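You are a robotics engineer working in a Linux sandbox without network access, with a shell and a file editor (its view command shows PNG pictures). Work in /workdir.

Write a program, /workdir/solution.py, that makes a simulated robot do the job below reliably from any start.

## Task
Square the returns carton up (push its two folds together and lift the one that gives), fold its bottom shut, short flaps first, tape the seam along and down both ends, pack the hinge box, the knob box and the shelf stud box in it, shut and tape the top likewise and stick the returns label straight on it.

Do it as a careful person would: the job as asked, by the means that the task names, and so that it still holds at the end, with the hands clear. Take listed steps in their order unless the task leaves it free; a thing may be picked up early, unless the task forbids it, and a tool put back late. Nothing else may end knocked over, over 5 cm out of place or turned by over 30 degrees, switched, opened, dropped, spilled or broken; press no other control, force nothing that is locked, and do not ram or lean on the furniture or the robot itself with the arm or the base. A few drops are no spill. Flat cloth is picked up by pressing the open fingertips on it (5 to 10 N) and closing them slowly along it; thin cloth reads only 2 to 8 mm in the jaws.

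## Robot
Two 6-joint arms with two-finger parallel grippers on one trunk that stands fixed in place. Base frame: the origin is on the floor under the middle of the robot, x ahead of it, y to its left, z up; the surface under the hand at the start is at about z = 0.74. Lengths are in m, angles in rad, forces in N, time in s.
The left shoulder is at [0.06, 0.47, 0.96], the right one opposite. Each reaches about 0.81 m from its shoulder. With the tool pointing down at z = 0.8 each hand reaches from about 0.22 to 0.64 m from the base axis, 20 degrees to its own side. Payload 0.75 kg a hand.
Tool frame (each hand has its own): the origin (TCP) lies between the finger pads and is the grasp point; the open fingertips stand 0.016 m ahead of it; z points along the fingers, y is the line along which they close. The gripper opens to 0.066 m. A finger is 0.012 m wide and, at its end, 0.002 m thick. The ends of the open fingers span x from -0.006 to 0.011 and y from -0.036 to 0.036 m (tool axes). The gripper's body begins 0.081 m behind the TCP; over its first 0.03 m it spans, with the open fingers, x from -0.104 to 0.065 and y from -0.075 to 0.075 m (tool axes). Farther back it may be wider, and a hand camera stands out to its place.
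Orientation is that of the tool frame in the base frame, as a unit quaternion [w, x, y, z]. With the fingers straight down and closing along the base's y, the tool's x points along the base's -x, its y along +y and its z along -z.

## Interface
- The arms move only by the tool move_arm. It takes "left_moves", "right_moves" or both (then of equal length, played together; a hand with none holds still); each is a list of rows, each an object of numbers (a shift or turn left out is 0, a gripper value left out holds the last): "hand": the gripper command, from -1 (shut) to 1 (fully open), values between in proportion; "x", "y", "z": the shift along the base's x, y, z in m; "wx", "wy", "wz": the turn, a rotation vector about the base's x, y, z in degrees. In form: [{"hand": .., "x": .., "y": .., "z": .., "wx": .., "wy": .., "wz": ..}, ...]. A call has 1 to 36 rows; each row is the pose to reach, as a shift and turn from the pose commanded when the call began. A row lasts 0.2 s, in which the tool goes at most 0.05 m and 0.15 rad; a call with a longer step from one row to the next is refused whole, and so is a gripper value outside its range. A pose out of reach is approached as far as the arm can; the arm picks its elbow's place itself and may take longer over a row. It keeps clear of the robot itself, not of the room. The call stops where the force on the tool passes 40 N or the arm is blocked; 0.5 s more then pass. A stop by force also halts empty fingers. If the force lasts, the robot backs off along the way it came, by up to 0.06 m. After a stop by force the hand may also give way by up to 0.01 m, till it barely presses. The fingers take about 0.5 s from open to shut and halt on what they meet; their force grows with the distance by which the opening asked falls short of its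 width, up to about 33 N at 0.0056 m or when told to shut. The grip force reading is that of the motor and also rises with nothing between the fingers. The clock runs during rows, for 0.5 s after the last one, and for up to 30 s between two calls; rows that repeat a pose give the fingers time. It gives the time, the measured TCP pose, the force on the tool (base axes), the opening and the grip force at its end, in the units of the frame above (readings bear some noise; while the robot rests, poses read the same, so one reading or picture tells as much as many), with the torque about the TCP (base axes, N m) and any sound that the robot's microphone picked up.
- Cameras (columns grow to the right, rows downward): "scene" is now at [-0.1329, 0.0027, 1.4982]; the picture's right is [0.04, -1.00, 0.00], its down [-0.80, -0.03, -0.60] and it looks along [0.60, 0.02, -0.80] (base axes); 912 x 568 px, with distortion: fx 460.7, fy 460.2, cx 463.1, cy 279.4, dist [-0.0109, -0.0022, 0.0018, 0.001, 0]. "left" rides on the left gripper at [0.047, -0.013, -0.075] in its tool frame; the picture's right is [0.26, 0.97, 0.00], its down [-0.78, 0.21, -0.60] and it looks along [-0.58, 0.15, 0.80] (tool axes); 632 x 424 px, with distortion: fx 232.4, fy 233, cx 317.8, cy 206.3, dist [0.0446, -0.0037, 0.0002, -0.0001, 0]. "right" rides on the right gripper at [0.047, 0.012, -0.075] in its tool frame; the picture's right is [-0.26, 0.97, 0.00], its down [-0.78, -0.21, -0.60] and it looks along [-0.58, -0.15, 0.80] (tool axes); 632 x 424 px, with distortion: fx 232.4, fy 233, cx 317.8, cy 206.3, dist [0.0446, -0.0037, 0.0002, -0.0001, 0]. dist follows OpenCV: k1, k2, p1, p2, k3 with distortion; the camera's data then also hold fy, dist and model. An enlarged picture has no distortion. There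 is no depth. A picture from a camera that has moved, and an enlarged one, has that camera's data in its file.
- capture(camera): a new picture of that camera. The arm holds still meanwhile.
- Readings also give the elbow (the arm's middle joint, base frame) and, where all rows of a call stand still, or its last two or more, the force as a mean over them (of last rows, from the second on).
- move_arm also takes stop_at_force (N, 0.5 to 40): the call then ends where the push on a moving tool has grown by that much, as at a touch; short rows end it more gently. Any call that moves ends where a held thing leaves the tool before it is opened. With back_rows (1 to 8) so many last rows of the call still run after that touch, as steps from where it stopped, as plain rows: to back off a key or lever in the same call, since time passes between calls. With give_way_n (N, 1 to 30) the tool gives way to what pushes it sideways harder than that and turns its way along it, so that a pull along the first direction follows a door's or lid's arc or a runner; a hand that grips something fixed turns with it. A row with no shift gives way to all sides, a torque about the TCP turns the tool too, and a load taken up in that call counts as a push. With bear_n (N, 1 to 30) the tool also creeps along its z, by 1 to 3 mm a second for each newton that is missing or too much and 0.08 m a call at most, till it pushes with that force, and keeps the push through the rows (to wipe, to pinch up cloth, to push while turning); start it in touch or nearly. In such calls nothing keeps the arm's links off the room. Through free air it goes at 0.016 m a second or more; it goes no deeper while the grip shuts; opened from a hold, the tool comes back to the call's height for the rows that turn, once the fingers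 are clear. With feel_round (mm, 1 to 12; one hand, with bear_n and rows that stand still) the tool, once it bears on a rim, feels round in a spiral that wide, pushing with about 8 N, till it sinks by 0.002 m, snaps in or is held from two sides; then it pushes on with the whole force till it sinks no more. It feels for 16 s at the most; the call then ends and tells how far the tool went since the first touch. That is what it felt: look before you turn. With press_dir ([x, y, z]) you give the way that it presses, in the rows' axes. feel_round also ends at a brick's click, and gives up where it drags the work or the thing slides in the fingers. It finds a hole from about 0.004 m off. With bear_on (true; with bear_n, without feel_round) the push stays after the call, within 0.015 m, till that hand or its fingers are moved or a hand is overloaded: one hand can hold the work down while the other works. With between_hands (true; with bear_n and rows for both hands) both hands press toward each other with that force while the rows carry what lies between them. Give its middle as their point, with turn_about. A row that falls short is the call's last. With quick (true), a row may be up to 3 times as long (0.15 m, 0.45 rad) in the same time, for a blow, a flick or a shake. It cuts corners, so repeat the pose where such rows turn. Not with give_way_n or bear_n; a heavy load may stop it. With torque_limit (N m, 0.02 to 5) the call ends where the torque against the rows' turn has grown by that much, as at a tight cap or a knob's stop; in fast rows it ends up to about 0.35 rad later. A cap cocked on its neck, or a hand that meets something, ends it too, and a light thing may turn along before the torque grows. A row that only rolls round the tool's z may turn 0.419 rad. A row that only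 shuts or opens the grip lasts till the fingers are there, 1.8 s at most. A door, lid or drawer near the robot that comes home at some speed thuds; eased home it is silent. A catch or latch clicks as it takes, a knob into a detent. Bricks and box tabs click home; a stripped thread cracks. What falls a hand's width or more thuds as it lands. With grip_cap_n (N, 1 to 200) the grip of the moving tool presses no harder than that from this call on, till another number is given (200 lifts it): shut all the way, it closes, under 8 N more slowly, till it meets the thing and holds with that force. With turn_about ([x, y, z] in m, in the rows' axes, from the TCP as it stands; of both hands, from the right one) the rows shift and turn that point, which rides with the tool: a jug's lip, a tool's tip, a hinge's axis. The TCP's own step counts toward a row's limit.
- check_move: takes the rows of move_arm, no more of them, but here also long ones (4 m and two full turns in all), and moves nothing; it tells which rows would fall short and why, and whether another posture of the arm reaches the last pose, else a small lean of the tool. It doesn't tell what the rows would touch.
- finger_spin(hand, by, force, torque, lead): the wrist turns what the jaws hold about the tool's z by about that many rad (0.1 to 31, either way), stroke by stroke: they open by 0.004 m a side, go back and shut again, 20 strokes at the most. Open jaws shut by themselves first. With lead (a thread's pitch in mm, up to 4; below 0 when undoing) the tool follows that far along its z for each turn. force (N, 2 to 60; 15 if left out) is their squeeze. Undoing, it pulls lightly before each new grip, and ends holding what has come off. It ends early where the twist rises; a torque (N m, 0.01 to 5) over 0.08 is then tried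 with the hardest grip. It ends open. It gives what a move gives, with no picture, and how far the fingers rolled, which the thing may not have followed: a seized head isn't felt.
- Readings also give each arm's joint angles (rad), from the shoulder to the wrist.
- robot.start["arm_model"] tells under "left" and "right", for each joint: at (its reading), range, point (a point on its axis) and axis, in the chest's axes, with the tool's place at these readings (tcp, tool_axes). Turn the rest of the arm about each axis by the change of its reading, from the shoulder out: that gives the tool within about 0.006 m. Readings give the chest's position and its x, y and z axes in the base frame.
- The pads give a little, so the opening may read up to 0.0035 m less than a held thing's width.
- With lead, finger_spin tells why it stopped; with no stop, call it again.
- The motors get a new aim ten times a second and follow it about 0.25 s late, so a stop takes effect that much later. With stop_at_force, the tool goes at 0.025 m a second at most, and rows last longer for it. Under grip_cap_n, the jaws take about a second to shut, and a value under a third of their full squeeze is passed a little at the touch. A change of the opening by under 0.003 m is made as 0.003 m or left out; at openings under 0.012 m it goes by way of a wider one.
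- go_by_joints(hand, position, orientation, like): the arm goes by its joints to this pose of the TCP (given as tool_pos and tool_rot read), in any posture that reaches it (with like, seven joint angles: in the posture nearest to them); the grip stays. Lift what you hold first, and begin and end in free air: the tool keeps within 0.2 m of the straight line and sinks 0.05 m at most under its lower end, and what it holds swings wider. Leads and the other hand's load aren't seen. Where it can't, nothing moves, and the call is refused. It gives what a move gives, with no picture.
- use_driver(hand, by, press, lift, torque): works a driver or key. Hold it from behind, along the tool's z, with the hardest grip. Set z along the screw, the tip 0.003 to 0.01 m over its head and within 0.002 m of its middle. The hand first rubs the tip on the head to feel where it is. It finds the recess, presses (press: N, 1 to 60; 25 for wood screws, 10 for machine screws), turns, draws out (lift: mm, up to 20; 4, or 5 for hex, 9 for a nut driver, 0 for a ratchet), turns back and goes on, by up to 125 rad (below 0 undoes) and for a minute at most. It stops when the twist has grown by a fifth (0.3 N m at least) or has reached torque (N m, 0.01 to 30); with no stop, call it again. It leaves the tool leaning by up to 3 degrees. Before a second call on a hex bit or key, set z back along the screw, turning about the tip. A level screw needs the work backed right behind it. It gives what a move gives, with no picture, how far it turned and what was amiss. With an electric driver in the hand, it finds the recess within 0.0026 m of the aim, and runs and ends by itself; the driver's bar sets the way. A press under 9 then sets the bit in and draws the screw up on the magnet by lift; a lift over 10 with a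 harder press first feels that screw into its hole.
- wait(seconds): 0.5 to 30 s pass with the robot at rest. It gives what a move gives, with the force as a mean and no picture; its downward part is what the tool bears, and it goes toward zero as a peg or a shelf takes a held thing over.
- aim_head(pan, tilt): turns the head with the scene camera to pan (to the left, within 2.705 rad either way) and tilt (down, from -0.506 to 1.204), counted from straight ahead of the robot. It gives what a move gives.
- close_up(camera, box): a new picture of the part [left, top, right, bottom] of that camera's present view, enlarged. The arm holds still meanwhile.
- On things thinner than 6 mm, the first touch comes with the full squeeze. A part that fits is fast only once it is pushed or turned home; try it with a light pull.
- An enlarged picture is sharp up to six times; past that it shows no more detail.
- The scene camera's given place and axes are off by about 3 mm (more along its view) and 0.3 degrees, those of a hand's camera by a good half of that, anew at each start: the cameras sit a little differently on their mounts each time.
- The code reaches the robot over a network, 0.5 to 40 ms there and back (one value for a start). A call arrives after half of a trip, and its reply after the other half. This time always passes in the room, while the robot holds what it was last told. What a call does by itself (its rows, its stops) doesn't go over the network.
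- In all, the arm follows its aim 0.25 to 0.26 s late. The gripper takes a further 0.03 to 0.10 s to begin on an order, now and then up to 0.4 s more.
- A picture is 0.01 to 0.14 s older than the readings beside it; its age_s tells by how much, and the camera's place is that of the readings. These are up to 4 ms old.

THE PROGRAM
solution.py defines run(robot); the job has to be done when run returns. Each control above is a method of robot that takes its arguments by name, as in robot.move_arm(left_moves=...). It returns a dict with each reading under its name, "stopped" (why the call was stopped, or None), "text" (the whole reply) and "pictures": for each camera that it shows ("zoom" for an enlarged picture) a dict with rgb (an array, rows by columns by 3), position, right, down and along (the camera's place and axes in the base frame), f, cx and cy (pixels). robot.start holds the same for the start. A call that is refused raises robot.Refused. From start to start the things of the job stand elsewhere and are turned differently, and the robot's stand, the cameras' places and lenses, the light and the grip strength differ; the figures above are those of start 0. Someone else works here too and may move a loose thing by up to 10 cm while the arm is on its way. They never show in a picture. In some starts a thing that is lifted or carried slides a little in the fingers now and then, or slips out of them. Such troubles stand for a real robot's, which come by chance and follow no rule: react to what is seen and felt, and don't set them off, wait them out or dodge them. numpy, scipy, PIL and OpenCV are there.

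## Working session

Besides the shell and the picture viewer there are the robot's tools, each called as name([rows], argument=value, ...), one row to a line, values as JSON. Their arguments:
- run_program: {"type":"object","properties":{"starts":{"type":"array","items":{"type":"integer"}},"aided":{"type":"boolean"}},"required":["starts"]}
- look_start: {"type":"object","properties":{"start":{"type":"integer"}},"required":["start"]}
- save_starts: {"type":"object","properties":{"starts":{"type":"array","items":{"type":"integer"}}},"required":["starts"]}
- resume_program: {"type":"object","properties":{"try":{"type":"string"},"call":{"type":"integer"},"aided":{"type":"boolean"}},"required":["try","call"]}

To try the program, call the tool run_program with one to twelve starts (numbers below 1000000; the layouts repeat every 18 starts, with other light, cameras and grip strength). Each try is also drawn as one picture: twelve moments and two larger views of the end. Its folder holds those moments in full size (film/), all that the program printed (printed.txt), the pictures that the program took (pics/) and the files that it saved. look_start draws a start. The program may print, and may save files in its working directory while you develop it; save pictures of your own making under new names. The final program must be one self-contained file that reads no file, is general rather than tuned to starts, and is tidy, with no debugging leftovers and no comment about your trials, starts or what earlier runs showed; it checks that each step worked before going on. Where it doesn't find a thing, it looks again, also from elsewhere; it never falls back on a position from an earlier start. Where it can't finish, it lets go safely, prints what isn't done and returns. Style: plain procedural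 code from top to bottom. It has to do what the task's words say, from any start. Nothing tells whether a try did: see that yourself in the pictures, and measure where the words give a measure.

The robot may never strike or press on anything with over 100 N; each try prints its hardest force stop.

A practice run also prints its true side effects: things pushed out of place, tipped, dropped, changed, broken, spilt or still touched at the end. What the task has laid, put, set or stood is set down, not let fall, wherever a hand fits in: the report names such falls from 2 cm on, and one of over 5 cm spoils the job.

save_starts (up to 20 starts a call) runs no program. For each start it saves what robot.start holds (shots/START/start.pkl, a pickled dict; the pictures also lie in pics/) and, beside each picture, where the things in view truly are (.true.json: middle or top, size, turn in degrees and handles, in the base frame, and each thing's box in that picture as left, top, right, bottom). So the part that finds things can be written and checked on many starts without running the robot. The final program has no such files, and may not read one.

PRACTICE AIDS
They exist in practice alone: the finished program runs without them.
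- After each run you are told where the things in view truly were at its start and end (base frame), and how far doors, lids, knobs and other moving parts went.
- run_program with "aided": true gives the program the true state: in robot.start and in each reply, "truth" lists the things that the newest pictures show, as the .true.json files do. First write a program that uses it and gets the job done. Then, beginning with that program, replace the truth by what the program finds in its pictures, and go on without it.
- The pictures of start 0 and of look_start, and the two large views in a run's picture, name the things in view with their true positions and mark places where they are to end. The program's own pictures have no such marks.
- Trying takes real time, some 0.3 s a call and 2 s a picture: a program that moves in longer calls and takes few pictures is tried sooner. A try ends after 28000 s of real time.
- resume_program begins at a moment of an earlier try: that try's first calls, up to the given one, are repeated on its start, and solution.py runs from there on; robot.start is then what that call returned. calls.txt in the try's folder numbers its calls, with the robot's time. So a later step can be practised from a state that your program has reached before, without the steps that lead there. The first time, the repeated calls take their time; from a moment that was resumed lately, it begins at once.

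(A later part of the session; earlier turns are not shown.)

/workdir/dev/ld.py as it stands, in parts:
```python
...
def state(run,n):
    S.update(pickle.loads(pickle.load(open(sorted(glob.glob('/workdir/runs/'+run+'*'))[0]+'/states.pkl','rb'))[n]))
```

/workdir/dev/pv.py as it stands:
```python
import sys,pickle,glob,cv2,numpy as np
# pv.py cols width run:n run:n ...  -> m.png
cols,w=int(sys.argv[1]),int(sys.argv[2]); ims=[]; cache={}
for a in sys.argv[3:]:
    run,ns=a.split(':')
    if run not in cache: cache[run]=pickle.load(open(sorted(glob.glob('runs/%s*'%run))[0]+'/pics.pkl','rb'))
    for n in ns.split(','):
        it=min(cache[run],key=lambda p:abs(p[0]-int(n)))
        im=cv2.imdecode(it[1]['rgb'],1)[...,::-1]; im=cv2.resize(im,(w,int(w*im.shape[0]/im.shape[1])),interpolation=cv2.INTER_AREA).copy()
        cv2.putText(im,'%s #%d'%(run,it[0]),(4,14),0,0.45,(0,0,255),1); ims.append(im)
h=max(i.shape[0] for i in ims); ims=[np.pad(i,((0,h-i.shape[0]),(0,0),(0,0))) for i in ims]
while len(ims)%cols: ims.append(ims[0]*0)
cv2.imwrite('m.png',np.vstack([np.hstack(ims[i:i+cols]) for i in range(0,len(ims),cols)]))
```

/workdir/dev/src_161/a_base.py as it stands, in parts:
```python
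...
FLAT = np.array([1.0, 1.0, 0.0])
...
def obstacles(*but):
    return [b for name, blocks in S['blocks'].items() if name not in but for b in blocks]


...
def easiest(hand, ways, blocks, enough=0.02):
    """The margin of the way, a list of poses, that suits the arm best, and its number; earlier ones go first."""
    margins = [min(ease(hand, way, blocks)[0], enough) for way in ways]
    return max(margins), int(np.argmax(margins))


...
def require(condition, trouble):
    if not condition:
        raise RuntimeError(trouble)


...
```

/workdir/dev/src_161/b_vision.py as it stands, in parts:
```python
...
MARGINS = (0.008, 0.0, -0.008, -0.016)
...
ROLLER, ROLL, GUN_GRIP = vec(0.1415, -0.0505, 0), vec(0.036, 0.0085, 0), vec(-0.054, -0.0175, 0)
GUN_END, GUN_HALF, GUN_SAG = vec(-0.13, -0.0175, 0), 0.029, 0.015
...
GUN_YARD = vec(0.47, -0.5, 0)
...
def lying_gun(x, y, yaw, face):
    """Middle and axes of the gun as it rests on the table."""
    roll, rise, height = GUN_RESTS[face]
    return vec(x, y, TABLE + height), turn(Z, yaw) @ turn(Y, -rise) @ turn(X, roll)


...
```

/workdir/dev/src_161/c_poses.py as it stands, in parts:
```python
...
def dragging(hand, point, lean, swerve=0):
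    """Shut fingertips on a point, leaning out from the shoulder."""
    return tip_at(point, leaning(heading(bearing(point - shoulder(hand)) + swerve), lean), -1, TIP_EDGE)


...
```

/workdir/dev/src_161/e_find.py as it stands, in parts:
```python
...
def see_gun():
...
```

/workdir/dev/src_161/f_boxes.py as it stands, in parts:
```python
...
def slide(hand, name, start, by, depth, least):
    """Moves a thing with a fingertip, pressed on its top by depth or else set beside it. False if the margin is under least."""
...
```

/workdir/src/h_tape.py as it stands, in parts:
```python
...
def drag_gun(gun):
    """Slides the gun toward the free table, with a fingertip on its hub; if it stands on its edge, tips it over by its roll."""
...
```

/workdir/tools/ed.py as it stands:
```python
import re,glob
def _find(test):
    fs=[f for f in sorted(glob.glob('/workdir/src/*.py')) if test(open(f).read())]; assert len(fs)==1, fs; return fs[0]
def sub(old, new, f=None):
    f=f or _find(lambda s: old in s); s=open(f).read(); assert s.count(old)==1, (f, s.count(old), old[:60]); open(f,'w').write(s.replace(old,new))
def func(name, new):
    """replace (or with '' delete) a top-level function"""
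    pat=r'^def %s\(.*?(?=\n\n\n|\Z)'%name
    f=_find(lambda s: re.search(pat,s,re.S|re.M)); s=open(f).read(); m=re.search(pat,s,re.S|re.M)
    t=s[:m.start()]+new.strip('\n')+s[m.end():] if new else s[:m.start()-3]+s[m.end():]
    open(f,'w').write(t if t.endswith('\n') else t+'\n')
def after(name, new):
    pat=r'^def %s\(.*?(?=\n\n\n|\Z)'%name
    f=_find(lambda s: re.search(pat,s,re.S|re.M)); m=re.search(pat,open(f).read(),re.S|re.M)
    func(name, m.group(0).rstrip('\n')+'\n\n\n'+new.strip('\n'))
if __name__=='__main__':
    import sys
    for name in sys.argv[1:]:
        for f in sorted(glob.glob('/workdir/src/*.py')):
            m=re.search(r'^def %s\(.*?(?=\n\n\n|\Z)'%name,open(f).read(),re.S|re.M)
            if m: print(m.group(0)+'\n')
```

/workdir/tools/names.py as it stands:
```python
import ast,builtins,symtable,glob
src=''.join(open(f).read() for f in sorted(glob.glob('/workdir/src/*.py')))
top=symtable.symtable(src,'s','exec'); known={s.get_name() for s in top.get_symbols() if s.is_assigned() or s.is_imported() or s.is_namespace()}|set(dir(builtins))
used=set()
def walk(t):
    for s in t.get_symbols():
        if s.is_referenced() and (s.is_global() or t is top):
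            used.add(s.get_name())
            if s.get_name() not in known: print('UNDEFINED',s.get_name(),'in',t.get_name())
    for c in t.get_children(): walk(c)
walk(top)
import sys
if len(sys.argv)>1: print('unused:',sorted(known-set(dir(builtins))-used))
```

run_program(starts=[91,82,59,69,28,29,31,33,38,51,56,65], aided=true)

```text
start 91: the program ran to its end; ended at 1540 s after 1374 calls; force stops 0; side effects: none; picture: runs/161_start91/film.png
truly, at the start (base frame, m): returns carton middle [0.434, -0.083, 0.742], turned -79.0 degrees; hinge box middle [0.262, 0.247, 0.759], turned 177.0 degrees; returns carton inside top [0.39, -0.092, 0.818], turned -79.0 degrees; knob box middle [0.282, 0.078, 0.759], turned 100.0 degrees; shelf stud box middle [0.428, 0.098, 0.754], turned -31.0 degrees; returns label middle [0.401, 0.24, 0.815], turned -64.0 degrees; label feeder middle [0.424, 0.252, 0.777], turned -64.0 degrees; returns carton left bottom flap middle [0.344, -0.065, 0.748], turned to 0.0 degrees (shut 90.0, open 0.0); returns carton front bottom flap middle [0.347, -0.1, 0.742], turned to 0.0 degrees (shut 90.0, open 0.0); returns carton left wall middle [0.427, -0.049, 0.748], turned to 2.0 degrees (shut 90.0, open 0.0); returns carton back bottom flap middle [0.375, -0.247, 0.751], turned to 0.0 degrees (shut 90.0, open 0.0); returns carton back wall middle [0.462, -0.23, 0.751], turned to 178.0 degrees (shut 90.0, open 0.0); returns carton left top flap middle [0.511, -0.032, 0.748], turned to 0.0 degrees (shut 90.0, open 0.0); returns carton front top flap middle [0.521, -0.066, 0.742], turned to 0.0 degrees (shut 90.0, open 0.0); returns carton back top flap middle [0.55, -0.213, 0.751], turned to 0.0 degrees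 (shut 90.0, open 0.0); leaflet middle [0.72, -0.114, 0.873], turned -78.0 degrees
truly, at the end (base frame, m): returns carton middle [0.394, -0.105, 0.792], turned 162.0 degrees; hinge box middle [0.422, -0.04, 0.763], turned -106.0 degrees; knob box middle [0.41, -0.038, 0.801], turned -106.0 degrees; shelf stud box middle [0.356, -0.023, 0.761], turned 72.0 degrees; returns label middle [0.423, -0.005, 0.846], turned -108.0 degrees; blue tape gun middle [0.494, -0.536, 0.769], turned 17.0 degrees
truly, parts that move: returns carton left bottom flap turns from 90 (shut) to 0 (open) degrees: 0 at the start, -10.3 to 150.4 on the way, 89.7 at the end; returns carton front bottom flap turns from 90 (shut) to 0 (open) degrees: 0 at the start, -1 to 90.4 on the way, 89.9 at the end; returns carton left wall turns from 90 (shut) to 0 (open) degrees: 2 at the start, 2 to 135 on the way, 88.5 at the end; returns carton back bottom flap turns from 90 (shut) to 0 (open) degrees: 0 at the start, -9.8 to 90.4 on the way, 89.9 at the end; returns carton back wall turns from 90 (shut) to 0 (open) degrees: 178 at the start, 45 to 178 on the way, 91.5 at the end; returns carton left top flap turns from 90 (shut) to 0 (open) degrees: 0 at the start, -2 to 156.1 on the way, 94.4 at the end; returns carton front top flap turns from 90 (shut) to 0 (open) degrees: 0 at the start, -118.4 to 90.4 on the way, 90 at the end; returns carton back top flap turns from 90 (shut) to 0 (open) degrees: 0 at the start, -104.3 to 90.3 on the way, 90.2 at the end
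   MOVED #784 knob box [ 31. -62.   0.] 0 hand 0.08
Trying again, because the knob box is not under the hand
The carton is packed, taped and labelled.

start 82: the program ran to its end; ended at 1624 s after 1443 calls; force stops 0; side effects: none; picture: runs/161_start82/film.png
truly, at the start (base frame, m): returns carton middle [0.397, -0.164, 0.742], turned -112.0 degrees; hinge box middle [0.38, 0.108, 0.759], turned -76.0 degrees; returns carton inside top [0.355, -0.148, 0.818], turned -112.0 degrees; knob box middle [0.25, 0.039, 0.759], turned 84.0 degrees; shelf stud box middle [0.529, -0.006, 0.754], turned 94.0 degrees; returns label middle [0.47, 0.125, 0.815], turned -90.0 degrees; returns carton back top flap middle [0.424, -0.336, 0.751], turned to 0.0 degrees (shut 90.0, open 0.0); returns carton back wall middle [0.342, -0.303, 0.751], turned to 178.0 degrees (shut 90.0, open 0.0); label feeder middle [0.496, 0.125, 0.777], turned -90.0 degrees; returns carton front top flap middle [0.479, -0.196, 0.742], turned to 0.0 degrees (shut 90.0, open 0.0); returns carton left top flap middle [0.488, -0.162, 0.748], turned to 0.0 degrees (shut 90.0, open 0.0); returns carton left bottom flap middle [0.33, -0.1, 0.748], turned to 0.0 degrees (shut 90.0, open 0.0); leaflet middle [0.719, -0.25, 0.873], turned -90.0 degrees; returns carton left wall middle [0.409, -0.131, 0.748], turned to 2.0 degrees (shut 90.0, open 0.0); returns carton back bottom flap middle [0.259, -0.271, 0.751], turned to 0.0 degrees (shut 90.0, open 0.0); returns carton front bottom flap middle [0.314, -0.131, 0.742], turned to 0.0 degrees (shut 90.0, open 0.0)
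truly, at the end (base frame, m): returns carton middle [0.395, -0.118, 0.792], turned 160.0 degrees; hinge box middle [0.426, -0.054, 0.764], turned 73.0 degrees; returns carton inside top [0.422, -0.046, 0.748], turned 160.0 degrees; knob box middle [0.415, -0.055, 0.802], turned 73.0 degrees; shelf stud box middle [0.364, -0.037, 0.761], turned 73.0 degrees; returns label middle [0.427, -0.017, 0.845], turned -110.0 degrees; blue tape gun middle [0.383, -0.58, 0.769], turned 11.0 degrees
truly, parts that move: returns carton back top flap turns from 90 (shut) to 0 (open) degrees: 0 at the start, -109.1 to 90.3 on the way, 90.2 at the end; returns carton back wall turns from 90 (shut) to 0 (open) degrees: 178 at the start, 45 to 178 on the way, 92.6 at the end; returns carton front top flap turns from 90 (shut) to 0 (open) degrees: 0 at the start, -112.2 to 90.5 on the way, 90.1 at the end; returns carton left top flap turns from 90 (shut) to 0 (open) degrees: 0 at the start, -1.8 to 157.9 on the way, 95.6 at the end; returns carton left bottom flap turns from 90 (shut) to 0 (open) degrees: 0 at the start, -9.8 to 150.5 on the way, 89.7 at the end; returns carton left wall turns from 90 (shut) to 0 (open) degrees: 2 at the start, 2 to 135 on the way, 87.4 at the end; returns carton back bottom flap turns from 90 (shut) to 0 (open) degrees: 0 at the start, -10 to 90.4 on the way, 90 at the end; returns carton front bottom flap turns from 90 (shut) to 0 (open) degrees: 0 at the start, -0.8 to 90.4 on the way, 90 at the end
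   MOVED #103 hinge box [-36.  -1.   0.] 1 hand 0.05
The carton is packed, taped and labelled.

start 59: the program ran to its end; ended at 1561 s after 1451 calls; force stops 0; side effects: none; picture: runs/161_start59/film.png
truly, at the start (base frame, m): hinge box middle [0.448, 0.242, 0.759], turned 179.0 degrees; returns carton inside top [0.463, -0.145, 0.818], turned -100.0 degrees; knob box middle [0.351, 0.072, 0.759], turned 33.0 degrees; shelf stud box middle [0.526, 0.04, 0.754], turned 158.0 degrees; returns label middle [0.585, 0.174, 0.815], turned -97.0 degrees; returns carton left bottom flap middle [0.429, -0.103, 0.748], turned to 0.0 degrees (shut 90.0, open 0.0); returns carton front bottom flap middle [0.419, -0.137, 0.742], turned to 0.0 degrees (shut 90.0, open 0.0); returns carton back bottom flap middle [0.394, -0.285, 0.751], turned to 0.0 degrees (shut 90.0, open 0.0); label feeder middle [0.611, 0.17, 0.777], turned -97.0 degrees; returns carton left wall middle [0.513, -0.118, 0.748], turned to 2.0 degrees (shut 90.0, open 0.0); returns carton right bottom flap middle [0.392, -0.32, 0.744], turned to -0.0 degrees (shut 90.0, open 0.0); returns carton back wall middle [0.482, -0.3, 0.751], turned to 178.0 degrees (shut 90.0, open 0.0)
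truly, at the end (base frame, m): returns carton middle [0.404, -0.06, 0.792], turned 164.0 degrees; hinge box middle [0.429, -0.005, 0.764], turned 74.0 degrees; knob box middle [0.418, 0.004, 0.801], turned 73.0 degrees; shelf stud box middle [0.368, 0.015, 0.761], turned -104.0 degrees; returns label middle [0.434, 0.041, 0.845], turned -107.0 degrees; blue tape gun middle [0.52, -0.558, 0.769], turned 38.0 degrees
truly, parts that move: returns carton left bottom flap turns from 90 (shut) to 0 (open) degrees: 0 at the start, -11.8 to 150.9 on the way, 89.7 at the end; returns carton front bottom flap turns from 90 (shut) to 0 (open) degrees: 0 at the start, -0.2 to 90.4 on the way, 90 at the end; returns carton back bottom flap turns from 90 (shut) to 0 (open) degrees: 0 at the start, -10 to 90.4 on the way, 90 at the end; returns carton left wall turns from 90 (shut) to 0 (open) degrees: 2 at the start, 2 to 135 on the way, 89.7 at the end; returns carton right bottom flap turns from 90 (shut) to 0 (open) degrees: -0 at the start, -6.4 to 151.4 on the way, 89.7 at the end; returns carton back wall turns from 90 (shut) to 0 (open) degrees: 178 at the start, 45 to 178 on the way, 90.3 at the end; returns carton back top flap turns from 90 (shut) to 0 (open) degrees: 0 at the start, -109.2 to 90.4 on the way, 90.3 at the end; returns carton front top flap turns from 90 (shut) to 0 (open) degrees: 0 at the start, -115.1 to 90.4 on the way, 90 at the end
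   MOVED #799 hinge box [-55.  27.   0.] 0 hand 0.07
Trying again, because the hinge box is not under the hand
The carton is packed, taped and labelled.

start 69: the program ran to its end; ended at 1527 s after 1418 calls; force stops 0; side effects: none; picture: runs/161_start69/film.png
truly, at the start (base frame, m): returns carton middle [0.487, -0.051, 0.742], turned -94.0 degrees; hinge box middle [0.426, 0.257, 0.759], turned 18.0 degrees; returns carton inside top [0.443, -0.049, 0.818], turned -94.0 degrees; knob box middle [0.371, 0.374, 0.759], turned -42.0 degrees; shelf stud box middle [0.451, 0.124, 0.754], turned 58.0 degrees; returns label middle [0.54, 0.332, 0.815], turned -80.0 degrees; label feeder middle [0.566, 0.337, 0.777], turned -80.0 degrees; returns carton left bottom flap middle [0.405, -0.011, 0.748], turned to 0.0 degrees (shut 90.0, open 0.0); returns carton front bottom flap middle [0.399, -0.046, 0.742], turned to 0.0 degrees (shut 90.0, open 0.0); returns carton back bottom flap middle [0.389, -0.195, 0.751], turned to 0.0 degrees (shut 90.0, open 0.0); returns carton left wall middle [0.489, -0.016, 0.748], turned to 2.0 degrees (shut 90.0, open 0.0); returns carton right bottom flap middle [0.391, -0.231, 0.744], turned to -0.0 degrees (shut 90.0, open 0.0); returns carton back wall middle [0.478, -0.201, 0.751], turned to 178.0 degrees (shut 90.0, open 0.0); returns carton left top flap middle [0.574, -0.022, 0.748], turned to 0.0 degrees (shut 90.0, open 0.0); returns carton front top flap middle [0.576, -0.057, 0.742], turned to 0.0 degrees (shut 90.0, open 0.0); returns carton back top flap middle [0.567, -0.207, 0.751], turned to 0.0 degrees (shut 90.0, open 0.0)
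truly, at the end (base frame, m): returns carton middle [0.387, -0.038, 0.792], turned 164.0 degrees; hinge box middle [0.414, 0.025, 0.763], turned 75.0 degrees; knob box middle [0.403, 0.025, 0.801], turned -106.0 degrees; shelf stud box middle [0.349, 0.04, 0.761], turned 76.0 degrees; returns label middle [0.412, 0.065, 0.845], turned -106.0 degrees; blue tape gun middle [0.519, -0.46, 0.769], turned -11.0 degrees
truly, parts that move: returns carton left bottom flap turns from 90 (shut) to 0 (open) degrees: 0 at the start, -9.8 to 145.2 on the way, 89.7 at the end; returns carton front bottom flap turns from 90 (shut) to 0 (open) degrees: 0 at the start, -0.2 to 90.3 on the way, 90 at the end; returns carton back bottom flap turns from 90 (shut) to 0 (open) degrees: 0 at the start, -10.2 to 90.3 on the way, 90 at the end; returns carton left wall turns from 90 (shut) to 0 (open) degrees: 2 at the start, 2 to 135 on the way, 88.8 at the end; returns carton right bottom flap turns from 90 (shut) to 0 (open) degrees: -0 at the start, -9.1 to 149 on the way, 89.7 at the end; returns carton back wall turns from 90 (shut) to 0 (open) degrees: 178 at the start, 45 to 178 on the way, 91.2 at the end; returns carton left top flap turns from 90 (shut) to 0 (open) degrees: 0 at the start, -1.9 to 157.2 on the way, 95.2 at the end; returns carton front top flap turns from 90 (shut) to 0 (open) degrees: 0 at the start, -115.5 to 90.6 on the way, 90.1 at the end
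The carton is packed, taped and labelled.

start 28: the program ran to its end; ended at 1629 s after 1516 calls; force stops 0; side effects: none; picture: runs/161_start28/film.png
truly, at the start (base frame, m): returns carton middle [0.397, -0.164, 0.742], turned -112.0 degrees; hinge box middle [0.38, 0.108, 0.759], turned -76.0 degrees; returns carton inside top [0.355, -0.148, 0.818], turned -112.0 degrees; knob box middle [0.25, 0.039, 0.759], turned 84.0 degrees; shelf stud box middle [0.529, -0.006, 0.754], turned 94.0 degrees; returns label middle [0.47, 0.125, 0.815], turned -90.0 degrees; label feeder middle [0.496, 0.125, 0.777], turned -90.0 degrees; returns carton left bottom flap middle [0.33, -0.1, 0.748], turned to 0.0 degrees (shut 90.0, open 0.0); returns carton front bottom flap middle [0.314, -0.131, 0.742], turned to 0.0 degrees (shut 90.0, open 0.0); returns carton left wall middle [0.409, -0.131, 0.748], turned to 2.0 degrees (shut 90.0, open 0.0); returns carton back bottom flap middle [0.259, -0.271, 0.751], turned to 0.0 degrees (shut 90.0, open 0.0); returns carton back wall middle [0.342, -0.303, 0.751], turned to 178.0 degrees (shut 90.0, open 0.0); returns carton left top flap middle [0.488, -0.162, 0.748], turned to 0.0 degrees (shut 90.0, open 0.0); returns carton front top flap middle [0.479, -0.196, 0.742], turned to 0.0 degrees (shut 90.0, open 0.0); returns carton back top flap middle [0.424, -0.336, 0.751], turned to 0.0 degrees (shut 90.0, open 0.0)
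truly, at the end (base frame, m): returns carton middle [0.398, -0.115, 0.792], turned 161.0 degrees; hinge box middle [0.432, -0.052, 0.764], turned 71.0 degrees; knob box middle [0.417, -0.041, 0.801], turned 73.0 degrees; shelf stud box middle [0.367, -0.032, 0.761], turned 73.0 degrees; returns label middle [0.433, -0.016, 0.845], turned -109.0 degrees; blue tape gun middle [0.386, -0.579, 0.769], turned 12.0 degrees
truly, parts that move: returns carton left bottom flap turns from 90 (shut) to 0 (open) degrees: 0 at the start, -8.1 to 150.2 on the way, 89.7 at the end; returns carton front bottom flap turns from 90 (shut) to 0 (open) degrees: 0 at the start, 0 to 90.4 on the way, 90 at the end; returns carton left wall turns from 90 (shut) to 0 (open) degrees: 2 at the start, 2 to 135 on the way, 88.7 at the end; returns carton back bottom flap turns from 90 (shut) to 0 (open) degrees: 0 at the start, -9.9 to 90.4 on the way, 90 at the end; returns carton back wall turns from 90 (shut) to 0 (open) degrees: 178 at the start, 45 to 178 on the way, 91.3 at the end; returns carton left top flap turns from 90 (shut) to 0 (open) degrees: 0 at the start, -1.8 to 158.7 on the way, 96.1 at the end; returns carton front top flap turns from 90 (shut) to 0 (open) degrees: 0 at the start, -110.6 to 90.4 on the way, 90 at the end; returns carton back top flap turns from 90 (shut) to 0 (open) degrees: 0 at the start, -109.9 to 90.3 on the way, 90.2 at the end
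   MOVED #121 hinge box [-34.  -1.   0.] 0 hand 0.05
The carton is packed, taped and labelled.

start 29: the program ran to its end; ended at 1523 s after 1338 calls; force stops 0; side effects: none; picture: runs/161_start29/film.png
truly, at the start (base frame, m): returns carton middle [0.401, -0.153, 0.742], turned -97.0 degrees; hinge box middle [0.317, 0.29, 0.759], turned 82.0 degrees; returns carton inside top [0.357, -0.148, 0.818], turned -97.0 degrees; knob box middle [0.358, 0.055, 0.759], turned -103.0 degrees; shelf stud box middle [0.482, 0.039, 0.754], turned -87.0 degrees; returns label middle [0.587, 0.114, 0.815], turned -79.0 degrees; returns carton left bottom flap middle [0.321, -0.108, 0.748], turned to 0.0 degrees (shut 90.0, open 0.0); returns carton front bottom flap middle [0.313, -0.143, 0.742], turned to 0.0 degrees (shut 90.0, open 0.0); returns carton left wall middle [0.405, -0.118, 0.748], turned to 2.0 degrees (shut 90.0, open 0.0); returns carton back bottom flap middle [0.296, -0.292, 0.751], turned to 0.0 degrees (shut 90.0, open 0.0); returns carton back wall middle [0.384, -0.302, 0.751], turned to 178.0 degrees (shut 90.0, open 0.0); returns carton left top flap middle [0.489, -0.128, 0.748], turned to 0.0 degrees (shut 90.0, open 0.0); returns carton front top flap middle [0.489, -0.163, 0.742], turned to 0.0 degrees (shut 90.0, open 0.0); returns carton back top flap middle [0.472, -0.312, 0.751], turned to 0.0 degrees (shut 90.0, open 0.0); label feeder middle [0.613, 0.119, 0.777], turned -79.0 degrees
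truly, at the end (base frame, m): returns carton middle [0.402, -0.099, 0.792], turned 162.0 degrees; hinge box middle [0.43, -0.03, 0.764], turned -103.0 degrees; knob box middle [0.417, -0.032, 0.802], turned -104.0 degrees; shelf stud box middle [0.37, -0.016, 0.761], turned 76.0 degrees; returns label middle [0.429, -0.001, 0.845], turned -109.0 degrees; blue tape gun middle [0.498, -0.571, 0.769], turned 30.0 degrees
truly, parts that move: returns carton left bottom flap turns from 90 (shut) to 0 (open) degrees: 0 at the start, -9.7 to 151.4 on the way, 89.7 at the end; returns carton front bottom flap turns from 90 (shut) to 0 (open) degrees: 0 at the start, -0.3 to 90.4 on the way, 90 at the end; returns carton left wall turns from 90 (shut) to 0 (open) degrees: 2 at the start, 2 to 135 on the way, 87.4 at the end; returns carton back bottom flap turns from 90 (shut) to 0 (open) degrees: 0 at the start, -12.1 to 90.4 on the way, 90 at the end; returns carton back wall turns from 90 (shut) to 0 (open) degrees: 178 at the start, 45 to 178 on the way, 92.6 at the end; returns carton left top flap turns from 90 (shut) to 0 (open) degrees: 0 at the start, -1.4 to 159.1 on the way, 96.2 at the end; returns carton front top flap turns from 90 (shut) to 0 (open) degrees: 0 at the start, -115.4 to 90.5 on the way, 90 at the end; returns carton back top flap turns from 90 (shut) to 0 (open) degrees: 0 at the start, -112.7 to 90.3 on the way, 90.2 at the end
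   MOVED #792 knob box [-60. -20.   0.] 0 hand 0.07
Trying again, because the knob box is not under the hand
The carton is packed, taped and labelled.

start 31: the program ran to its end; ended at 1606 s after 1440 calls; force stops 0; side effects: none; picture: runs/161_start31/film.png
truly, at the start (base frame, m): returns carton middle [0.365, -0.175, 0.742], turned -90.0 degrees; hinge box middle [0.338, 0.192, 0.759], turned 38.0 degrees; returns carton inside top [0.32, -0.175, 0.818], turned -90.0 degrees; knob box middle [0.248, 0.045, 0.759], turned 26.0 degrees; shelf stud box middle [0.505, 0.011, 0.754], turned 27.0 degrees; returns label middle [0.47, 0.125, 0.815], turned -90.0 degrees; returns carton left wall middle [0.365, -0.14, 0.748], turned to 2.0 degrees (shut 90.0, open 0.0); returns carton back wall middle [0.365, -0.325, 0.751], turned to 178.0 degrees (shut 90.0, open 0.0); returns carton left bottom flap middle [0.28, -0.14, 0.748], turned to 0.0 degrees (shut 90.0, open 0.0); returns carton front bottom flap middle [0.276, -0.175, 0.742], turned to 0.0 degrees (shut 90.0, open 0.0); returns carton left top flap middle [0.45, -0.14, 0.748], turned to 0.0 degrees (shut 90.0, open 0.0); returns carton front top flap middle [0.454, -0.175, 0.742], turned to 0.0 degrees (shut 90.0, open 0.0); returns carton back bottom flap middle [0.276, -0.325, 0.751], turned to 0.0 degrees (shut 90.0, open 0.0); returns carton back top flap middle [0.454, -0.325, 0.751], turned to 0.0 degrees (shut 90.0, open 0.0); label feeder middle [0.496, 0.125, 0.777], turned -90.0 degrees; leaflet middle [0.719, -0.25, 0.873], turned -90.0 degrees
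truly, at the end (base frame, m): returns carton middle [0.388, -0.122, 0.792], turned 165.0 degrees; hinge box middle [0.423, -0.059, 0.764], turned 73.0 degrees; knob box middle [0.409, -0.051, 0.801], turned 74.0 degrees; shelf stud box middle [0.361, -0.033, 0.761], turned 74.0 degrees; returns label middle [0.415, -0.022, 0.846], turned -106.0 degrees; blue tape gun middle [0.394, -0.589, 0.769], turned 11.0 degrees
truly, parts that move: returns carton left wall turns from 90 (shut) to 0 (open) degrees: 2 at the start, 2 to 135 on the way, 91.4 at the end; returns carton back wall turns from 90 (shut) to 0 (open) degrees: 178 at the start, 45 to 178 on the way, 88.6 at the end; returns carton left bottom flap turns from 90 (shut) to 0 (open) degrees: 0 at the start, -8.7 to 152 on the way, 89.7 at the end; returns carton front bottom flap turns from 90 (shut) to 0 (open) degrees: 0 at the start, 0 to 90.4 on the way, 90 at the end; returns carton left top flap turns from 90 (shut) to 0 (open) degrees: 0 at the start, -1.9 to 154 on the way, 93 at the end; returns carton front top flap turns from 90 (shut) to 0 (open) degrees: 0 at the start, -108.6 to 90.3 on the way, 90 at the end; returns carton back bottom flap turns from 90 (shut) to 0 (open) degrees: 0 at the start, -10 to 90.4 on the way, 90 at the end; returns carton back top flap turns from 90 (shut) to 0 (open) degrees: 0 at the start, -109.7 to 90.4 on the way, 90.3 at the end
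The carton is packed, taped and labelled.

start 33: the program ran to its end; ended at 1528 s after 1409 calls; force stops 0; side effects: none; picture: runs/161_start33/film.png
truly, at the start (base frame, m): returns carton middle [0.487, -0.051, 0.742], turned -94.0 degrees; hinge box middle [0.426, 0.257, 0.759], turned 18.0 degrees; returns carton inside top [0.443, -0.049, 0.818], turned -94.0 degrees; knob box middle [0.371, 0.374, 0.759], turned -42.0 degrees; shelf stud box middle [0.451, 0.124, 0.754], turned 58.0 degrees; returns label middle [0.54, 0.332, 0.815], turned -80.0 degrees; returns carton front bottom flap middle [0.399, -0.046, 0.742], turned to 0.0 degrees (shut 90.0, open 0.0); returns carton left bottom flap middle [0.405, -0.011, 0.748], turned to 0.0 degrees (shut 90.0, open 0.0); returns carton back bottom flap middle [0.389, -0.195, 0.751], turned to 0.0 degrees (shut 90.0, open 0.0); returns carton right bottom flap middle [0.391, -0.231, 0.744], turned to -0.0 degrees (shut 90.0, open 0.0); returns carton left wall middle [0.489, -0.016, 0.748], turned to 2.0 degrees (shut 90.0, open 0.0); returns carton back wall middle [0.478, -0.201, 0.751], turned to 178.0 degrees (shut 90.0, open 0.0); label feeder middle [0.566, 0.337, 0.777], turned -80.0 degrees; returns carton left top flap middle [0.574, -0.022, 0.748], turned to 0.0 degrees (shut 90.0, open 0.0); returns carton front top flap middle [0.576, -0.057, 0.742], turned to 0.0 degrees (shut 90.0, open 0.0); returns carton back top flap middle [0.567, -0.207, 0.751], turned to 0.0 degrees (shut 90.0, open 0.0)
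truly, at the end (base frame, m): returns carton middle [0.383, -0.026, 0.792], turned 162.0 degrees; hinge box middle [0.414, 0.037, 0.764], turned 73.0 degrees; knob box middle [0.401, 0.034, 0.802], turned -109.0 degrees; shelf stud box middle [0.35, 0.054, 0.761], turned 74.0 degrees; returns label middle [0.411, 0.074, 0.845], turned -108.0 degrees; blue tape gun middle [0.518, -0.465, 0.769], turned -10.0 degrees
truly, parts that move: returns carton front bottom flap turns from 90 (shut) to 0 (open) degrees: 0 at the start, -0.9 to 90.3 on the way, 89.9 at the end; returns carton left bottom flap turns from 90 (shut) to 0 (open) degrees: 0 at the start, -10.9 to 148.3 on the way, 89.7 at the end; returns carton back bottom flap turns from 90 (shut) to 0 (open) degrees: 0 at the start, -10.2 to 90.3 on the way, 89.9 at the end; returns carton right bottom flap turns from 90 (shut) to 0 (open) degrees: -0 at the start, -8.5 to 142.5 on the way, 89.7 at the end; returns carton left wall turns from 90 (shut) to 0 (open) degrees: 2 at the start, 2 to 135 on the way, 91 at the end; returns carton back wall turns from 90 (shut) to 0 (open) degrees: 178 at the start, 45 to 178 on the way, 89 at the end; returns carton left top flap turns from 90 (shut) to 0 (open) degrees: 0 at the start, -1.4 to 157.3 on the way, 95.3 at the end; returns carton front top flap turns from 90 (shut) to 0 (open) degrees: 0 at the start, -95.4 to 90.3 on the way, 89.9 at the end
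   MOVED #64 hinge box [ 19. -53.   0.] 4 hand 0.06
Trying again, because the hinge box is not under the hand
The carton is packed, taped and labelled.

start 38: the program ran to its end; ended at 1640 s after 1490 calls; force stops 0; side effects: none; picture: runs/161_start38/film.png
truly, at the start (base frame, m): returns carton middle [0.482, -0.081, 0.742], turned -95.0 degrees; hinge box middle [0.424, 0.277, 0.759], turned 153.0 degrees; returns carton inside top [0.437, -0.077, 0.818], turned -95.0 degrees; knob box middle [0.405, 0.121, 0.759], turned -10.0 degrees; shelf stud box middle [0.553, 0.091, 0.754], turned 23.0 degrees; returns label middle [0.602, 0.258, 0.815], turned -66.0 degrees; label feeder middle [0.626, 0.269, 0.777], turned -66.0 degrees; returns carton left bottom flap middle [0.4, -0.039, 0.748], turned to 0.0 degrees (shut 90.0, open 0.0); returns carton front bottom flap middle [0.393, -0.074, 0.742], turned to 0.0 degrees (shut 90.0, open 0.0); returns carton back bottom flap middle [0.381, -0.223, 0.751], turned to 0.0 degrees (shut 90.0, open 0.0); returns carton left wall middle [0.485, -0.046, 0.748], turned to 2.0 degrees (shut 90.0, open 0.0); returns carton right bottom flap middle [0.382, -0.259, 0.744], turned to -0.0 degrees (shut 90.0, open 0.0); returns carton back wall middle [0.47, -0.23, 0.751], turned to 178.0 degrees (shut 90.0, open 0.0); returns carton left top flap middle [0.569, -0.053, 0.748], turned to 0.0 degrees (shut 90.0, open 0.0); returns carton front top flap middle [0.57, -0.088, 0.742], turned to 0.0 degrees (shut 90.0, open 0.0)
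truly, at the end (base frame, m): returns carton middle [0.404, -0.047, 0.792], turned 164.0 degrees; hinge box middle [0.431, 0.012, 0.764], turned 74.0 degrees; returns carton inside top [0.425, 0.027, 0.748], turned 164.0 degrees; knob box middle [0.417, 0.015, 0.801], turned 74.0 degrees; shelf stud box middle [0.371, 0.03, 0.761], turned 73.0 degrees; returns label middle [0.435, 0.051, 0.846], turned -106.0 degrees; blue tape gun middle [0.496, -0.46, 0.769], turned -11.0 degrees
truly, parts that move: returns carton left bottom flap turns from 90 (shut) to 0 (open) degrees: 0 at the start, -9.1 to 146.8 on the way, 89.7 at the end; returns carton front bottom flap turns from 90 (shut) to 0 (open) degrees: 0 at the start, -0.1 to 90.3 on the way, 89.9 at the end; returns carton back bottom flap turns from 90 (shut) to 0 (open) degrees: 0 at the start, -9.8 to 90.3 on the way, 89.9 at the end; returns carton left wall turns from 90 (shut) to 0 (open) degrees: 2 at the start, 2 to 135 on the way, 91.1 at the end; returns carton right bottom flap turns from 90 (shut) to 0 (open) degrees: -0 at the start, -9.2 to 150.3 on the way, 89.7 at the end; returns carton back wall turns from 90 (shut) to 0 (open) degrees: 178 at the start, 45 to 178 on the way, 89 at the end; returns carton left top flap turns from 90 (shut) to 0 (open) degrees: 0 at the start, -1.4 to 155.7 on the way, 94.1 at the end; returns carton front top flap turns from 90 (shut) to 0 (open) degrees: 0 at the start, -111.9 to 90.3 on the way, 89.9 at the end
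   STOP #74 stopped in row 6 (left hand): the held thing left the tool; the commanded pose is now the measured one
Trying again, because the knob box has slipped
   STOP #1310 stopped in row 3 (right hand): the arm was blocked; the commanded pose is now the measured one
   STOP #1311 stopped in row 5 (right hand): the arm was blocked; the commanded pose is now the measured one
The carton is packed, taped and labelled.

start 51: the program ran to its end; ended at 1541 s after 1426 calls; force stops 0; side effects: none; picture: runs/161_start51/film.png
truly, at the start (base frame, m): returns carton middle [0.487, -0.051, 0.742], turned -94.0 degrees; hinge box middle [0.426, 0.257, 0.759], turned 18.0 degrees; returns carton inside top [0.443, -0.049, 0.818], turned -94.0 degrees; knob box middle [0.371, 0.374, 0.759], turned -42.0 degrees; shelf stud box middle [0.45, 0.124, 0.754], turned 58.0 degrees; returns label middle [0.54, 0.332, 0.815], turned -80.0 degrees; returns carton front bottom flap middle [0.399, -0.046, 0.742], turned to 0.0 degrees (shut 90.0, open 0.0); returns carton left bottom flap middle [0.405, -0.011, 0.748], turned to 0.0 degrees (shut 90.0, open 0.0); returns carton back bottom flap middle [0.389, -0.195, 0.751], turned to 0.0 degrees (shut 90.0, open 0.0); returns carton left wall middle [0.489, -0.016, 0.748], turned to 2.0 degrees (shut 90.0, open 0.0); returns carton back wall middle [0.478, -0.201, 0.751], turned to 178.0 degrees (shut 90.0, open 0.0); label feeder middle [0.566, 0.337, 0.777], turned -80.0 degrees; returns carton left top flap middle [0.574, -0.022, 0.748], turned to 0.0 degrees (shut 90.0, open 0.0); returns carton front top flap middle [0.576, -0.057, 0.742], turned to 0.0 degrees (shut 90.0, open 0.0); returns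 carton back top flap middle [0.567, -0.206, 0.751], turned to 0.0 degrees (shut 90.0, open 0.0)
truly, at the end (base frame, m): returns carton middle [0.393, -0.034, 0.792], turned 161.0 degrees; hinge box middle [0.424, 0.03, 0.764], turned 73.0 degrees; knob box middle [0.409, 0.037, 0.801], turned -107.0 degrees; shelf stud box middle [0.36, 0.05, 0.761], turned 73.0 degrees; returns label middle [0.419, 0.063, 0.845], turned -110.0 degrees; blue tape gun middle [0.519, -0.471, 0.769], turned -14.0 degrees
truly, parts that move: returns carton front bottom flap turns from 90 (shut) to 0 (open) degrees: 0 at the start, -0.2 to 90.3 on the way, 89.9 at the end; returns carton left bottom flap turns from 90 (shut) to 0 (open) degrees: 0 at the start, -9.7 to 146.3 on the way, 89.7 at the end; returns carton back bottom flap turns from 90 (shut) to 0 (open) degrees: 0 at the start, -10.7 to 90.3 on the way, 89.9 at the end; returns carton left wall turns from 90 (shut) to 0 (open) degrees: 2 at the start, 2 to 135 on the way, 89.2 at the end; returns carton back wall turns from 90 (shut) to 0 (open) degrees: 178 at the start, 45 to 178 on the way, 90.8 at the end; returns carton left top flap turns from 90 (shut) to 0 (open) degrees: 0 at the start, -1.4 to 157.7 on the way, 95.4 at the end; returns carton front top flap turns from 90 (shut) to 0 (open) degrees: 0 at the start, -103.7 to 90.4 on the way, 90 at the end; returns carton back top flap turns from 90 (shut) to 0 (open) degrees: 0 at the start, -103.2 to 90.4 on the way, 90.2 at the end
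   MOVED #61 hinge box [-22.  -6.   0.] 0 hand 0.08
   MOVED #62 hinge box [-64. -17.   0.] 0 hand 0.08
Trying again, because the hinge box is not under the hand
The carton is packed, taped and labelled.

start 56: the program ran to its end; ended at 1557 s after 1454 calls; force stops 0; side effects: none; picture: runs/161_start56/film.png
truly, at the start (base frame, m): returns carton middle [0.482, -0.081, 0.742], turned -95.0 degrees; hinge box middle [0.424, 0.277, 0.759], turned 153.0 degrees; returns carton inside top [0.437, -0.077, 0.818], turned -95.0 degrees; knob box middle [0.405, 0.121, 0.759], turned -10.0 degrees; shelf stud box middle [0.553, 0.091, 0.754], turned 23.0 degrees; returns label middle [0.602, 0.258, 0.815], turned -66.0 degrees; label feeder middle [0.626, 0.269, 0.777], turned -66.0 degrees; returns carton left bottom flap middle [0.4, -0.039, 0.748], turned to 0.0 degrees (shut 90.0, open 0.0); returns carton front bottom flap middle [0.393, -0.074, 0.742], turned to 0.0 degrees (shut 90.0, open 0.0); returns carton back bottom flap middle [0.381, -0.223, 0.751], turned to 0.0 degrees (shut 90.0, open 0.0); returns carton right bottom flap middle [0.382, -0.259, 0.744], turned to -0.0 degrees (shut 90.0, open 0.0); returns carton left wall middle [0.485, -0.046, 0.748], turned to 2.0 degrees (shut 90.0, open 0.0); returns carton back wall middle [0.47, -0.23, 0.751], turned to 178.0 degrees (shut 90.0, open 0.0); returns carton left top flap middle [0.569, -0.053, 0.748], turned to 0.0 degrees (shut 90.0, open 0.0); returns carton front top flap middle [0.57, -0.088, 0.742], turned to 0.0 degrees (shut 90.0, open 0.0); returns carton back top flap middle [0.558, -0.238, 0.751], turned to 0.0 degrees (shut 90.0, open 0.0)
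truly, at the end (base frame, m): returns carton middle [0.413, -0.056, 0.792], turned 160.0 degrees; hinge box middle [0.446, 0.011, 0.764], turned -110.0 degrees; knob box middle [0.434, 0.02, 0.801], turned 70.0 degrees; shelf stud box middle [0.384, 0.034, 0.761], turned 70.0 degrees; returns label middle [0.447, 0.042, 0.845], turned -110.0 degrees; blue tape gun middle [0.491, -0.458, 0.769], turned 7.0 degrees
truly, parts that move: returns carton left bottom flap turns from 90 (shut) to 0 (open) degrees: 0 at the start, -9.1 to 151.2 on the way, 89.7 at the end; returns carton front bottom flap turns from 90 (shut) to 0 (open) degrees: 0 at the start, 0 to 90.4 on the way, 90 at the end; returns carton back bottom flap turns from 90 (shut) to 0 (open) degrees: 0 at the start, -10.3 to 90.4 on the way, 90 at the end; returns carton right bottom flap turns from 90 (shut) to 0 (open) degrees: -0 at the start, -8.8 to 151.1 on the way, 89.7 at the end; returns carton left wall turns from 90 (shut) to 0 (open) degrees: 2 at the start, 2 to 135 on the way, 89.4 at the end; returns carton back wall turns from 90 (shut) to 0 (open) degrees: 178 at the start, 45 to 178 on the way, 90.6 at the end; returns carton left top flap turns from 90 (shut) to 0 (open) degrees: 0 at the start, -2.6 to 156.4 on the way, 94.6 at the end; returns carton front top flap turns from 90 (shut) to 0 (open) degrees: 0 at the start, -112.8 to 90.6 on the way, 90.1 at the end
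The carton is packed, taped and labelled.

start 65: the program ran to its end; ended at 1474 s after 1331 calls; force stops 0; side effects: none; picture: runs/161_start65/film.png
truly, at the start (base frame, m): returns carton middle [0.401, -0.153, 0.742], turned -97.0 degrees; hinge box middle [0.317, 0.29, 0.759], turned 82.0 degrees; returns carton inside top [0.357, -0.148, 0.818], turned -97.0 degrees; knob box middle [0.358, 0.055, 0.759], turned -103.0 degrees; shelf stud box middle [0.482, 0.039, 0.754], turned -87.0 degrees; returns label middle [0.587, 0.114, 0.815], turned -79.0 degrees; returns carton left wall middle [0.405, -0.118, 0.748], turned to 2.0 degrees (shut 90.0, open 0.0); returns carton left bottom flap middle [0.321, -0.108, 0.748], turned to 0.0 degrees (shut 90.0, open 0.0); returns carton front bottom flap middle [0.313, -0.143, 0.742], turned to 0.0 degrees (shut 90.0, open 0.0); returns carton left top flap middle [0.489, -0.128, 0.748], turned to 0.0 degrees (shut 90.0, open 0.0); returns carton back wall middle [0.384, -0.302, 0.751], turned to 178.0 degrees (shut 90.0, open 0.0); returns carton front top flap middle [0.489, -0.163, 0.742], turned to 0.0 degrees (shut 90.0, open 0.0); returns carton back bottom flap middle [0.296, -0.292, 0.751], turned to 0.0 degrees (shut 90.0, open 0.0); returns carton back top flap middle [0.472, -0.312, 0.751], turned to 0.0 degrees (shut 90.0, open 0.0); label feeder middle [0.613, 0.119, 0.777], turned -79.0 degrees; leaflet middle [0.752, -0.194, 0.873], turned -89.0 degrees
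truly, at the end (base frame, m): returns carton middle [0.399, -0.105, 0.792], turned 163.0 degrees; hinge box middle [0.431, -0.039, 0.764], turned -105.0 degrees; knob box middle [0.417, -0.039, 0.801], turned -105.0 degrees; shelf stud box middle [0.371, -0.019, 0.761], turned 76.0 degrees; returns label middle [0.426, -0.009, 0.846], turned -108.0 degrees; blue tape gun middle [0.498, -0.57, 0.769], turned 32.0 degrees
truly, parts that move: returns carton left wall turns from 90 (shut) to 0 (open) degrees: 2 at the start, 2 to 135 on the way, 89.9 at the end; returns carton left bottom flap turns from 90 (shut) to 0 (open) degrees: 0 at the start, -8.2 to 151.6 on the way, 89.7 at the end; returns carton front bottom flap turns from 90 (shut) to 0 (open) degrees: 0 at the start, -0.3 to 90.4 on the way, 90 at the end; returns carton left top flap turns from 90 (shut) to 0 (open) degrees: 0 at the start, -1.6 to 157 on the way, 94.9 at the end; returns carton back wall turns from 90 (shut) to 0 (open) degrees: 178 at the start, 45 to 178 on the way, 90.1 at the end; returns carton front top flap turns from 90 (shut) to 0 (open) degrees: 0 at the start, -115.5 to 90.3 on the way, 89.9 at the end; returns carton back bottom flap turns from 90 (shut) to 0 (open) degrees: 0 at the start, -10.7 to 90.4 on the way, 90 at the end; returns carton back top flap turns from 90 (shut) to 0 (open) degrees: 0 at the start, -112.8 to 90.3 on the way, 90.1 at the end
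   MOVED #102 shelf stud box [12.  2.  0.] 14 hand 0.03
The carton is packed, taped and labelled.
```

```bash
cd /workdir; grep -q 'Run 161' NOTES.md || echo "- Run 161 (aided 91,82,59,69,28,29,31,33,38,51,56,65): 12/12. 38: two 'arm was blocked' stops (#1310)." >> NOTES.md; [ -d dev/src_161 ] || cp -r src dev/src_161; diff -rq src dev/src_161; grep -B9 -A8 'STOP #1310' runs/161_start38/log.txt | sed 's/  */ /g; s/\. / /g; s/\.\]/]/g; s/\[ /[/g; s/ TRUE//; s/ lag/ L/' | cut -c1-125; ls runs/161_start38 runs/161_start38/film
```

```text
 #1298 [120 -3 -27] L[-22 24 13] F[5 1 -2] M-0.69 o11.9 [127 -4 -31] t73 sw-1 C[-4 -3] -1
 #1299 [120 -3 -32] L[-25 25 13] F[5 0 -2] M-0.64 o11.9 [127 -4 -35] t73 sw-0 C[-4 -3] -1
 #1300 [120 -3 -36] L[-28 27 12] F[4 1 -2] M-0.72 o11.9 [125 -5 -40] t73 sw-1 C[-4 -3] -1
 #1301 [120 -3 -40] L[-29 27 11] F[5 0 -2] M-0.83 o11.9 [127 -5 -44] t73 sw-1 C[-4 -3] -1
 #1302 [120 -3 -46] L[-29 27 12] F[6 0 -2] M-0.76 o11.9 [128 -5 -49] t73 sw-1 C[-4 -3] -1
 #1303 [152 -4 -51] L[6 16 24] F[-6 -7 -3] M0.14 o11.9 [159 -6 -55] t76 sw-2 C[-4 -3] -1
 #1305 [153 0 47] L[2 14 26] F[-7 -7 -5] M0.14 o11.9 [159 2 45] t76 sw-2 C[-4 -3] -1
 #1308 [77 -3 60] L[2 12 68] F[9 9 -7] M-0.01 o11.9 [81 -8 57] t95 sw-4 C[-3 -3] 0
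 wall done
 STOP #1310 stopped in row 3 (right hand): the arm was blocked; the commanded pose is now the measured one
 STOP #1311 stopped in row 5 (right hand): the arm was blocked; the commanded pose is now the measured one
 #1315 [322 -457 -90] L[2 -9 -1] F[0 1 5] M0.46 o11.1 [356 -440 -59] t6 sw21 C[-8 -3] -2
 gun [0.498 -0.459] -11 no truth 1
MARK 1319 put_gun_back t=1461 real=2470 O[0.435 0.032 0.792] y-17.0 t[-0 -0 1] th91.1 bb=90 bt=90 fb=90 ft=90 lb=90 lt=94 rb=
 carton #1325 [0.437 0.034] -16.8 [] m0.98 
 tape #1326 ########## near wall True
 carton #1327 [0.437 0.034] -16.6 [] m0.98 
 choose to_turn [0.44 0 ] 0 18
runs/161_start38:
calls.txt
film
film.png
log.txt
pics
pics.pkl
printed.txt
solution.py
states.pkl

runs/161_start38/film:
00_0s.png
01_6s.png
02_80s.png
03_131s.png
04_206s.png
05_428s.png
06_530s.png
07_725s.png
08_896s.png
09_1104s.png
10_1506s.png
11_1640s.png
```

```bash
cd /workdir && grep -h 'gripped' runs/161_*/log.txt | sed 's/  */ /g; s/\[ /[/' | awk '{o=substr($2,2)+0; f=substr($NF,2)+0; if (f>13||o<18.5||o>20.5) print}' | tr '\n' ';'; echo; grep -h 'gripped' runs/15[067]_*/log.txt | awk '{o=substr($2,2)+0; if (o<18.5||o>20.5) print}' | wc -l; awk '/MARK 1[12][0-9][0-9] take_gun/{p=1} p' runs/161_start38/log.txt | grep -E 'sight|^    #' | sed 's/  */ /g; s/\. / /g; s/\.\]/]/g; s/\[ /[/g; s/ TRUE//; s/ lag/ L/; s/ C\[.*//' | awk '{o=$0; sub(/.* o/,"",o); o=o+0; if (/sight/|| (o-last)^2>0.5) print; if(!/sight/) last=o}' | head -20; python3 dev/pv.py 3 520 161_start38:1225,1255,1285 2>&1 | tail -1
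```

```text
5
 sight #1222 roller [0 0 -23] turn [0 5 0]
 #1223 [72 -4 27] L[3 15 21] F[-5 -6 -4] M0.02 o11.9 [73 4 16] t96 sw-1
 sight #1231 roller [-9 1 -20] turn [0 5 0]
 sight #1252 roller [-9 1 -21] turn [0 4 0]
 sight #1264 roller [-8 1 -21] turn [0 5 0]
 sight #1285 roller [-8 1 -15] turn [0 6 0]
 #1315 [322 -457 -90] L[2 -9 -1] F[0 1 5] M0.46 o11.1 [356 -440 -59] t6 sw21
```

View /workdir/m.png

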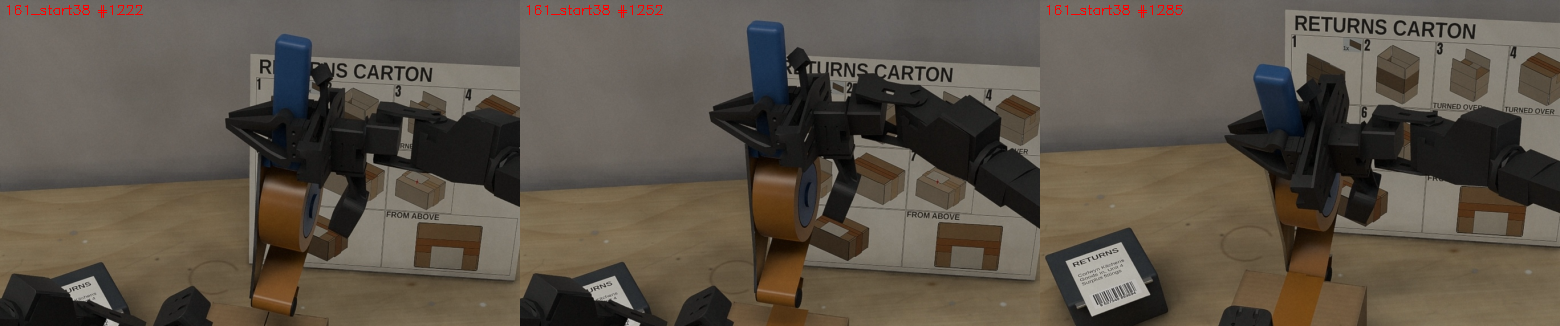

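```bash
cd /workdir && PYTHONPATH=tools python3 - <<'P'
from ed import *
func('drag_gun','''def drag_gun(gun):
    """Slides the gun toward the free table with a fingertip. If it stands on its edge there, tips it over by its roll."""
    middle, R = lying_gun(*gun)
    roll, way = middle + R @ ROLL, (GUN_YARD - middle) * FLAT
    if abs(gun[3]) == 1:
        pushes = [(roll + Z * GUN_HALF, way * share, 0.019) for share in (1, 0.6, 0.3)]
    else:
        pushes = [(middle + R @ GUN_END + Z * 0.01, way * share, 0.019) for share in (0.7, 0.35) if np.linalg.norm(way) > 0.16]
        pushes += [(roll + Z * 0.04 + R[:, 2] * side * 0.05, -R[:, 2] * side * 0.09, 0) for side in (1, -1)]
    require(any(slide('right', 'gun', *push, least) for least in MARGINS for push in pushes), 'the tape gun lies out of reach')
    return see_gun()
''')
P
cat > dev/t1.py <<'P'
exec(open('dev/ld.py').read())
state('157_start60',534)
gun=(0.684,-0.196,102,-2); middle,R=lying_gun(*gun); way=(GUN_YARD-middle)*FLAT
for sh in (0.7,0.35):
    start=middle+R@GUN_END+Z*0.01; by=way*sh
    ways=[[dragging('right', start + shift, lean, swerve) for shift in (Z * 0.03, 0 * Z, by)] for lean in (15, 28, 40, 50) for swerve in (0, 35, -35, 70, -70)]
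    print(start,easiest('right',ways,obstacles('gun'),0.015))
P
python3 dev/t1.py; sed -n '630,637p' runs/157_start60/calls.txt; ./b.sh -r 157_start60 534 '
V["keep"]=1; V["n"]=634; S["reading"]=S["robot"].start; S["busy"]={h:None for h in HANDS}; S["load"]["right"]=(); call("wait",seconds=0.5); take_stock(HANDS,True)
_after("drag_gun",lambda r,*a: print("The drag gave",np.round(r,2)))
persist(lambda: (take_gun(), put_gun_back()), hands=["right"]); print("The gun is back")'
```

```text
[ 0.71  -0.32   0.767] (0.015, 5)
[ 0.71  -0.32   0.767] (0.015, 5)
630 738.2 s wait
631 740.0 s move_arm
632 741.1 s move_arm
633 745.5 s move_arm
634 746.4 s move_arm
635 746.5 s close_up
636 746.6 s capture
637 747.2 s close_up
built
```

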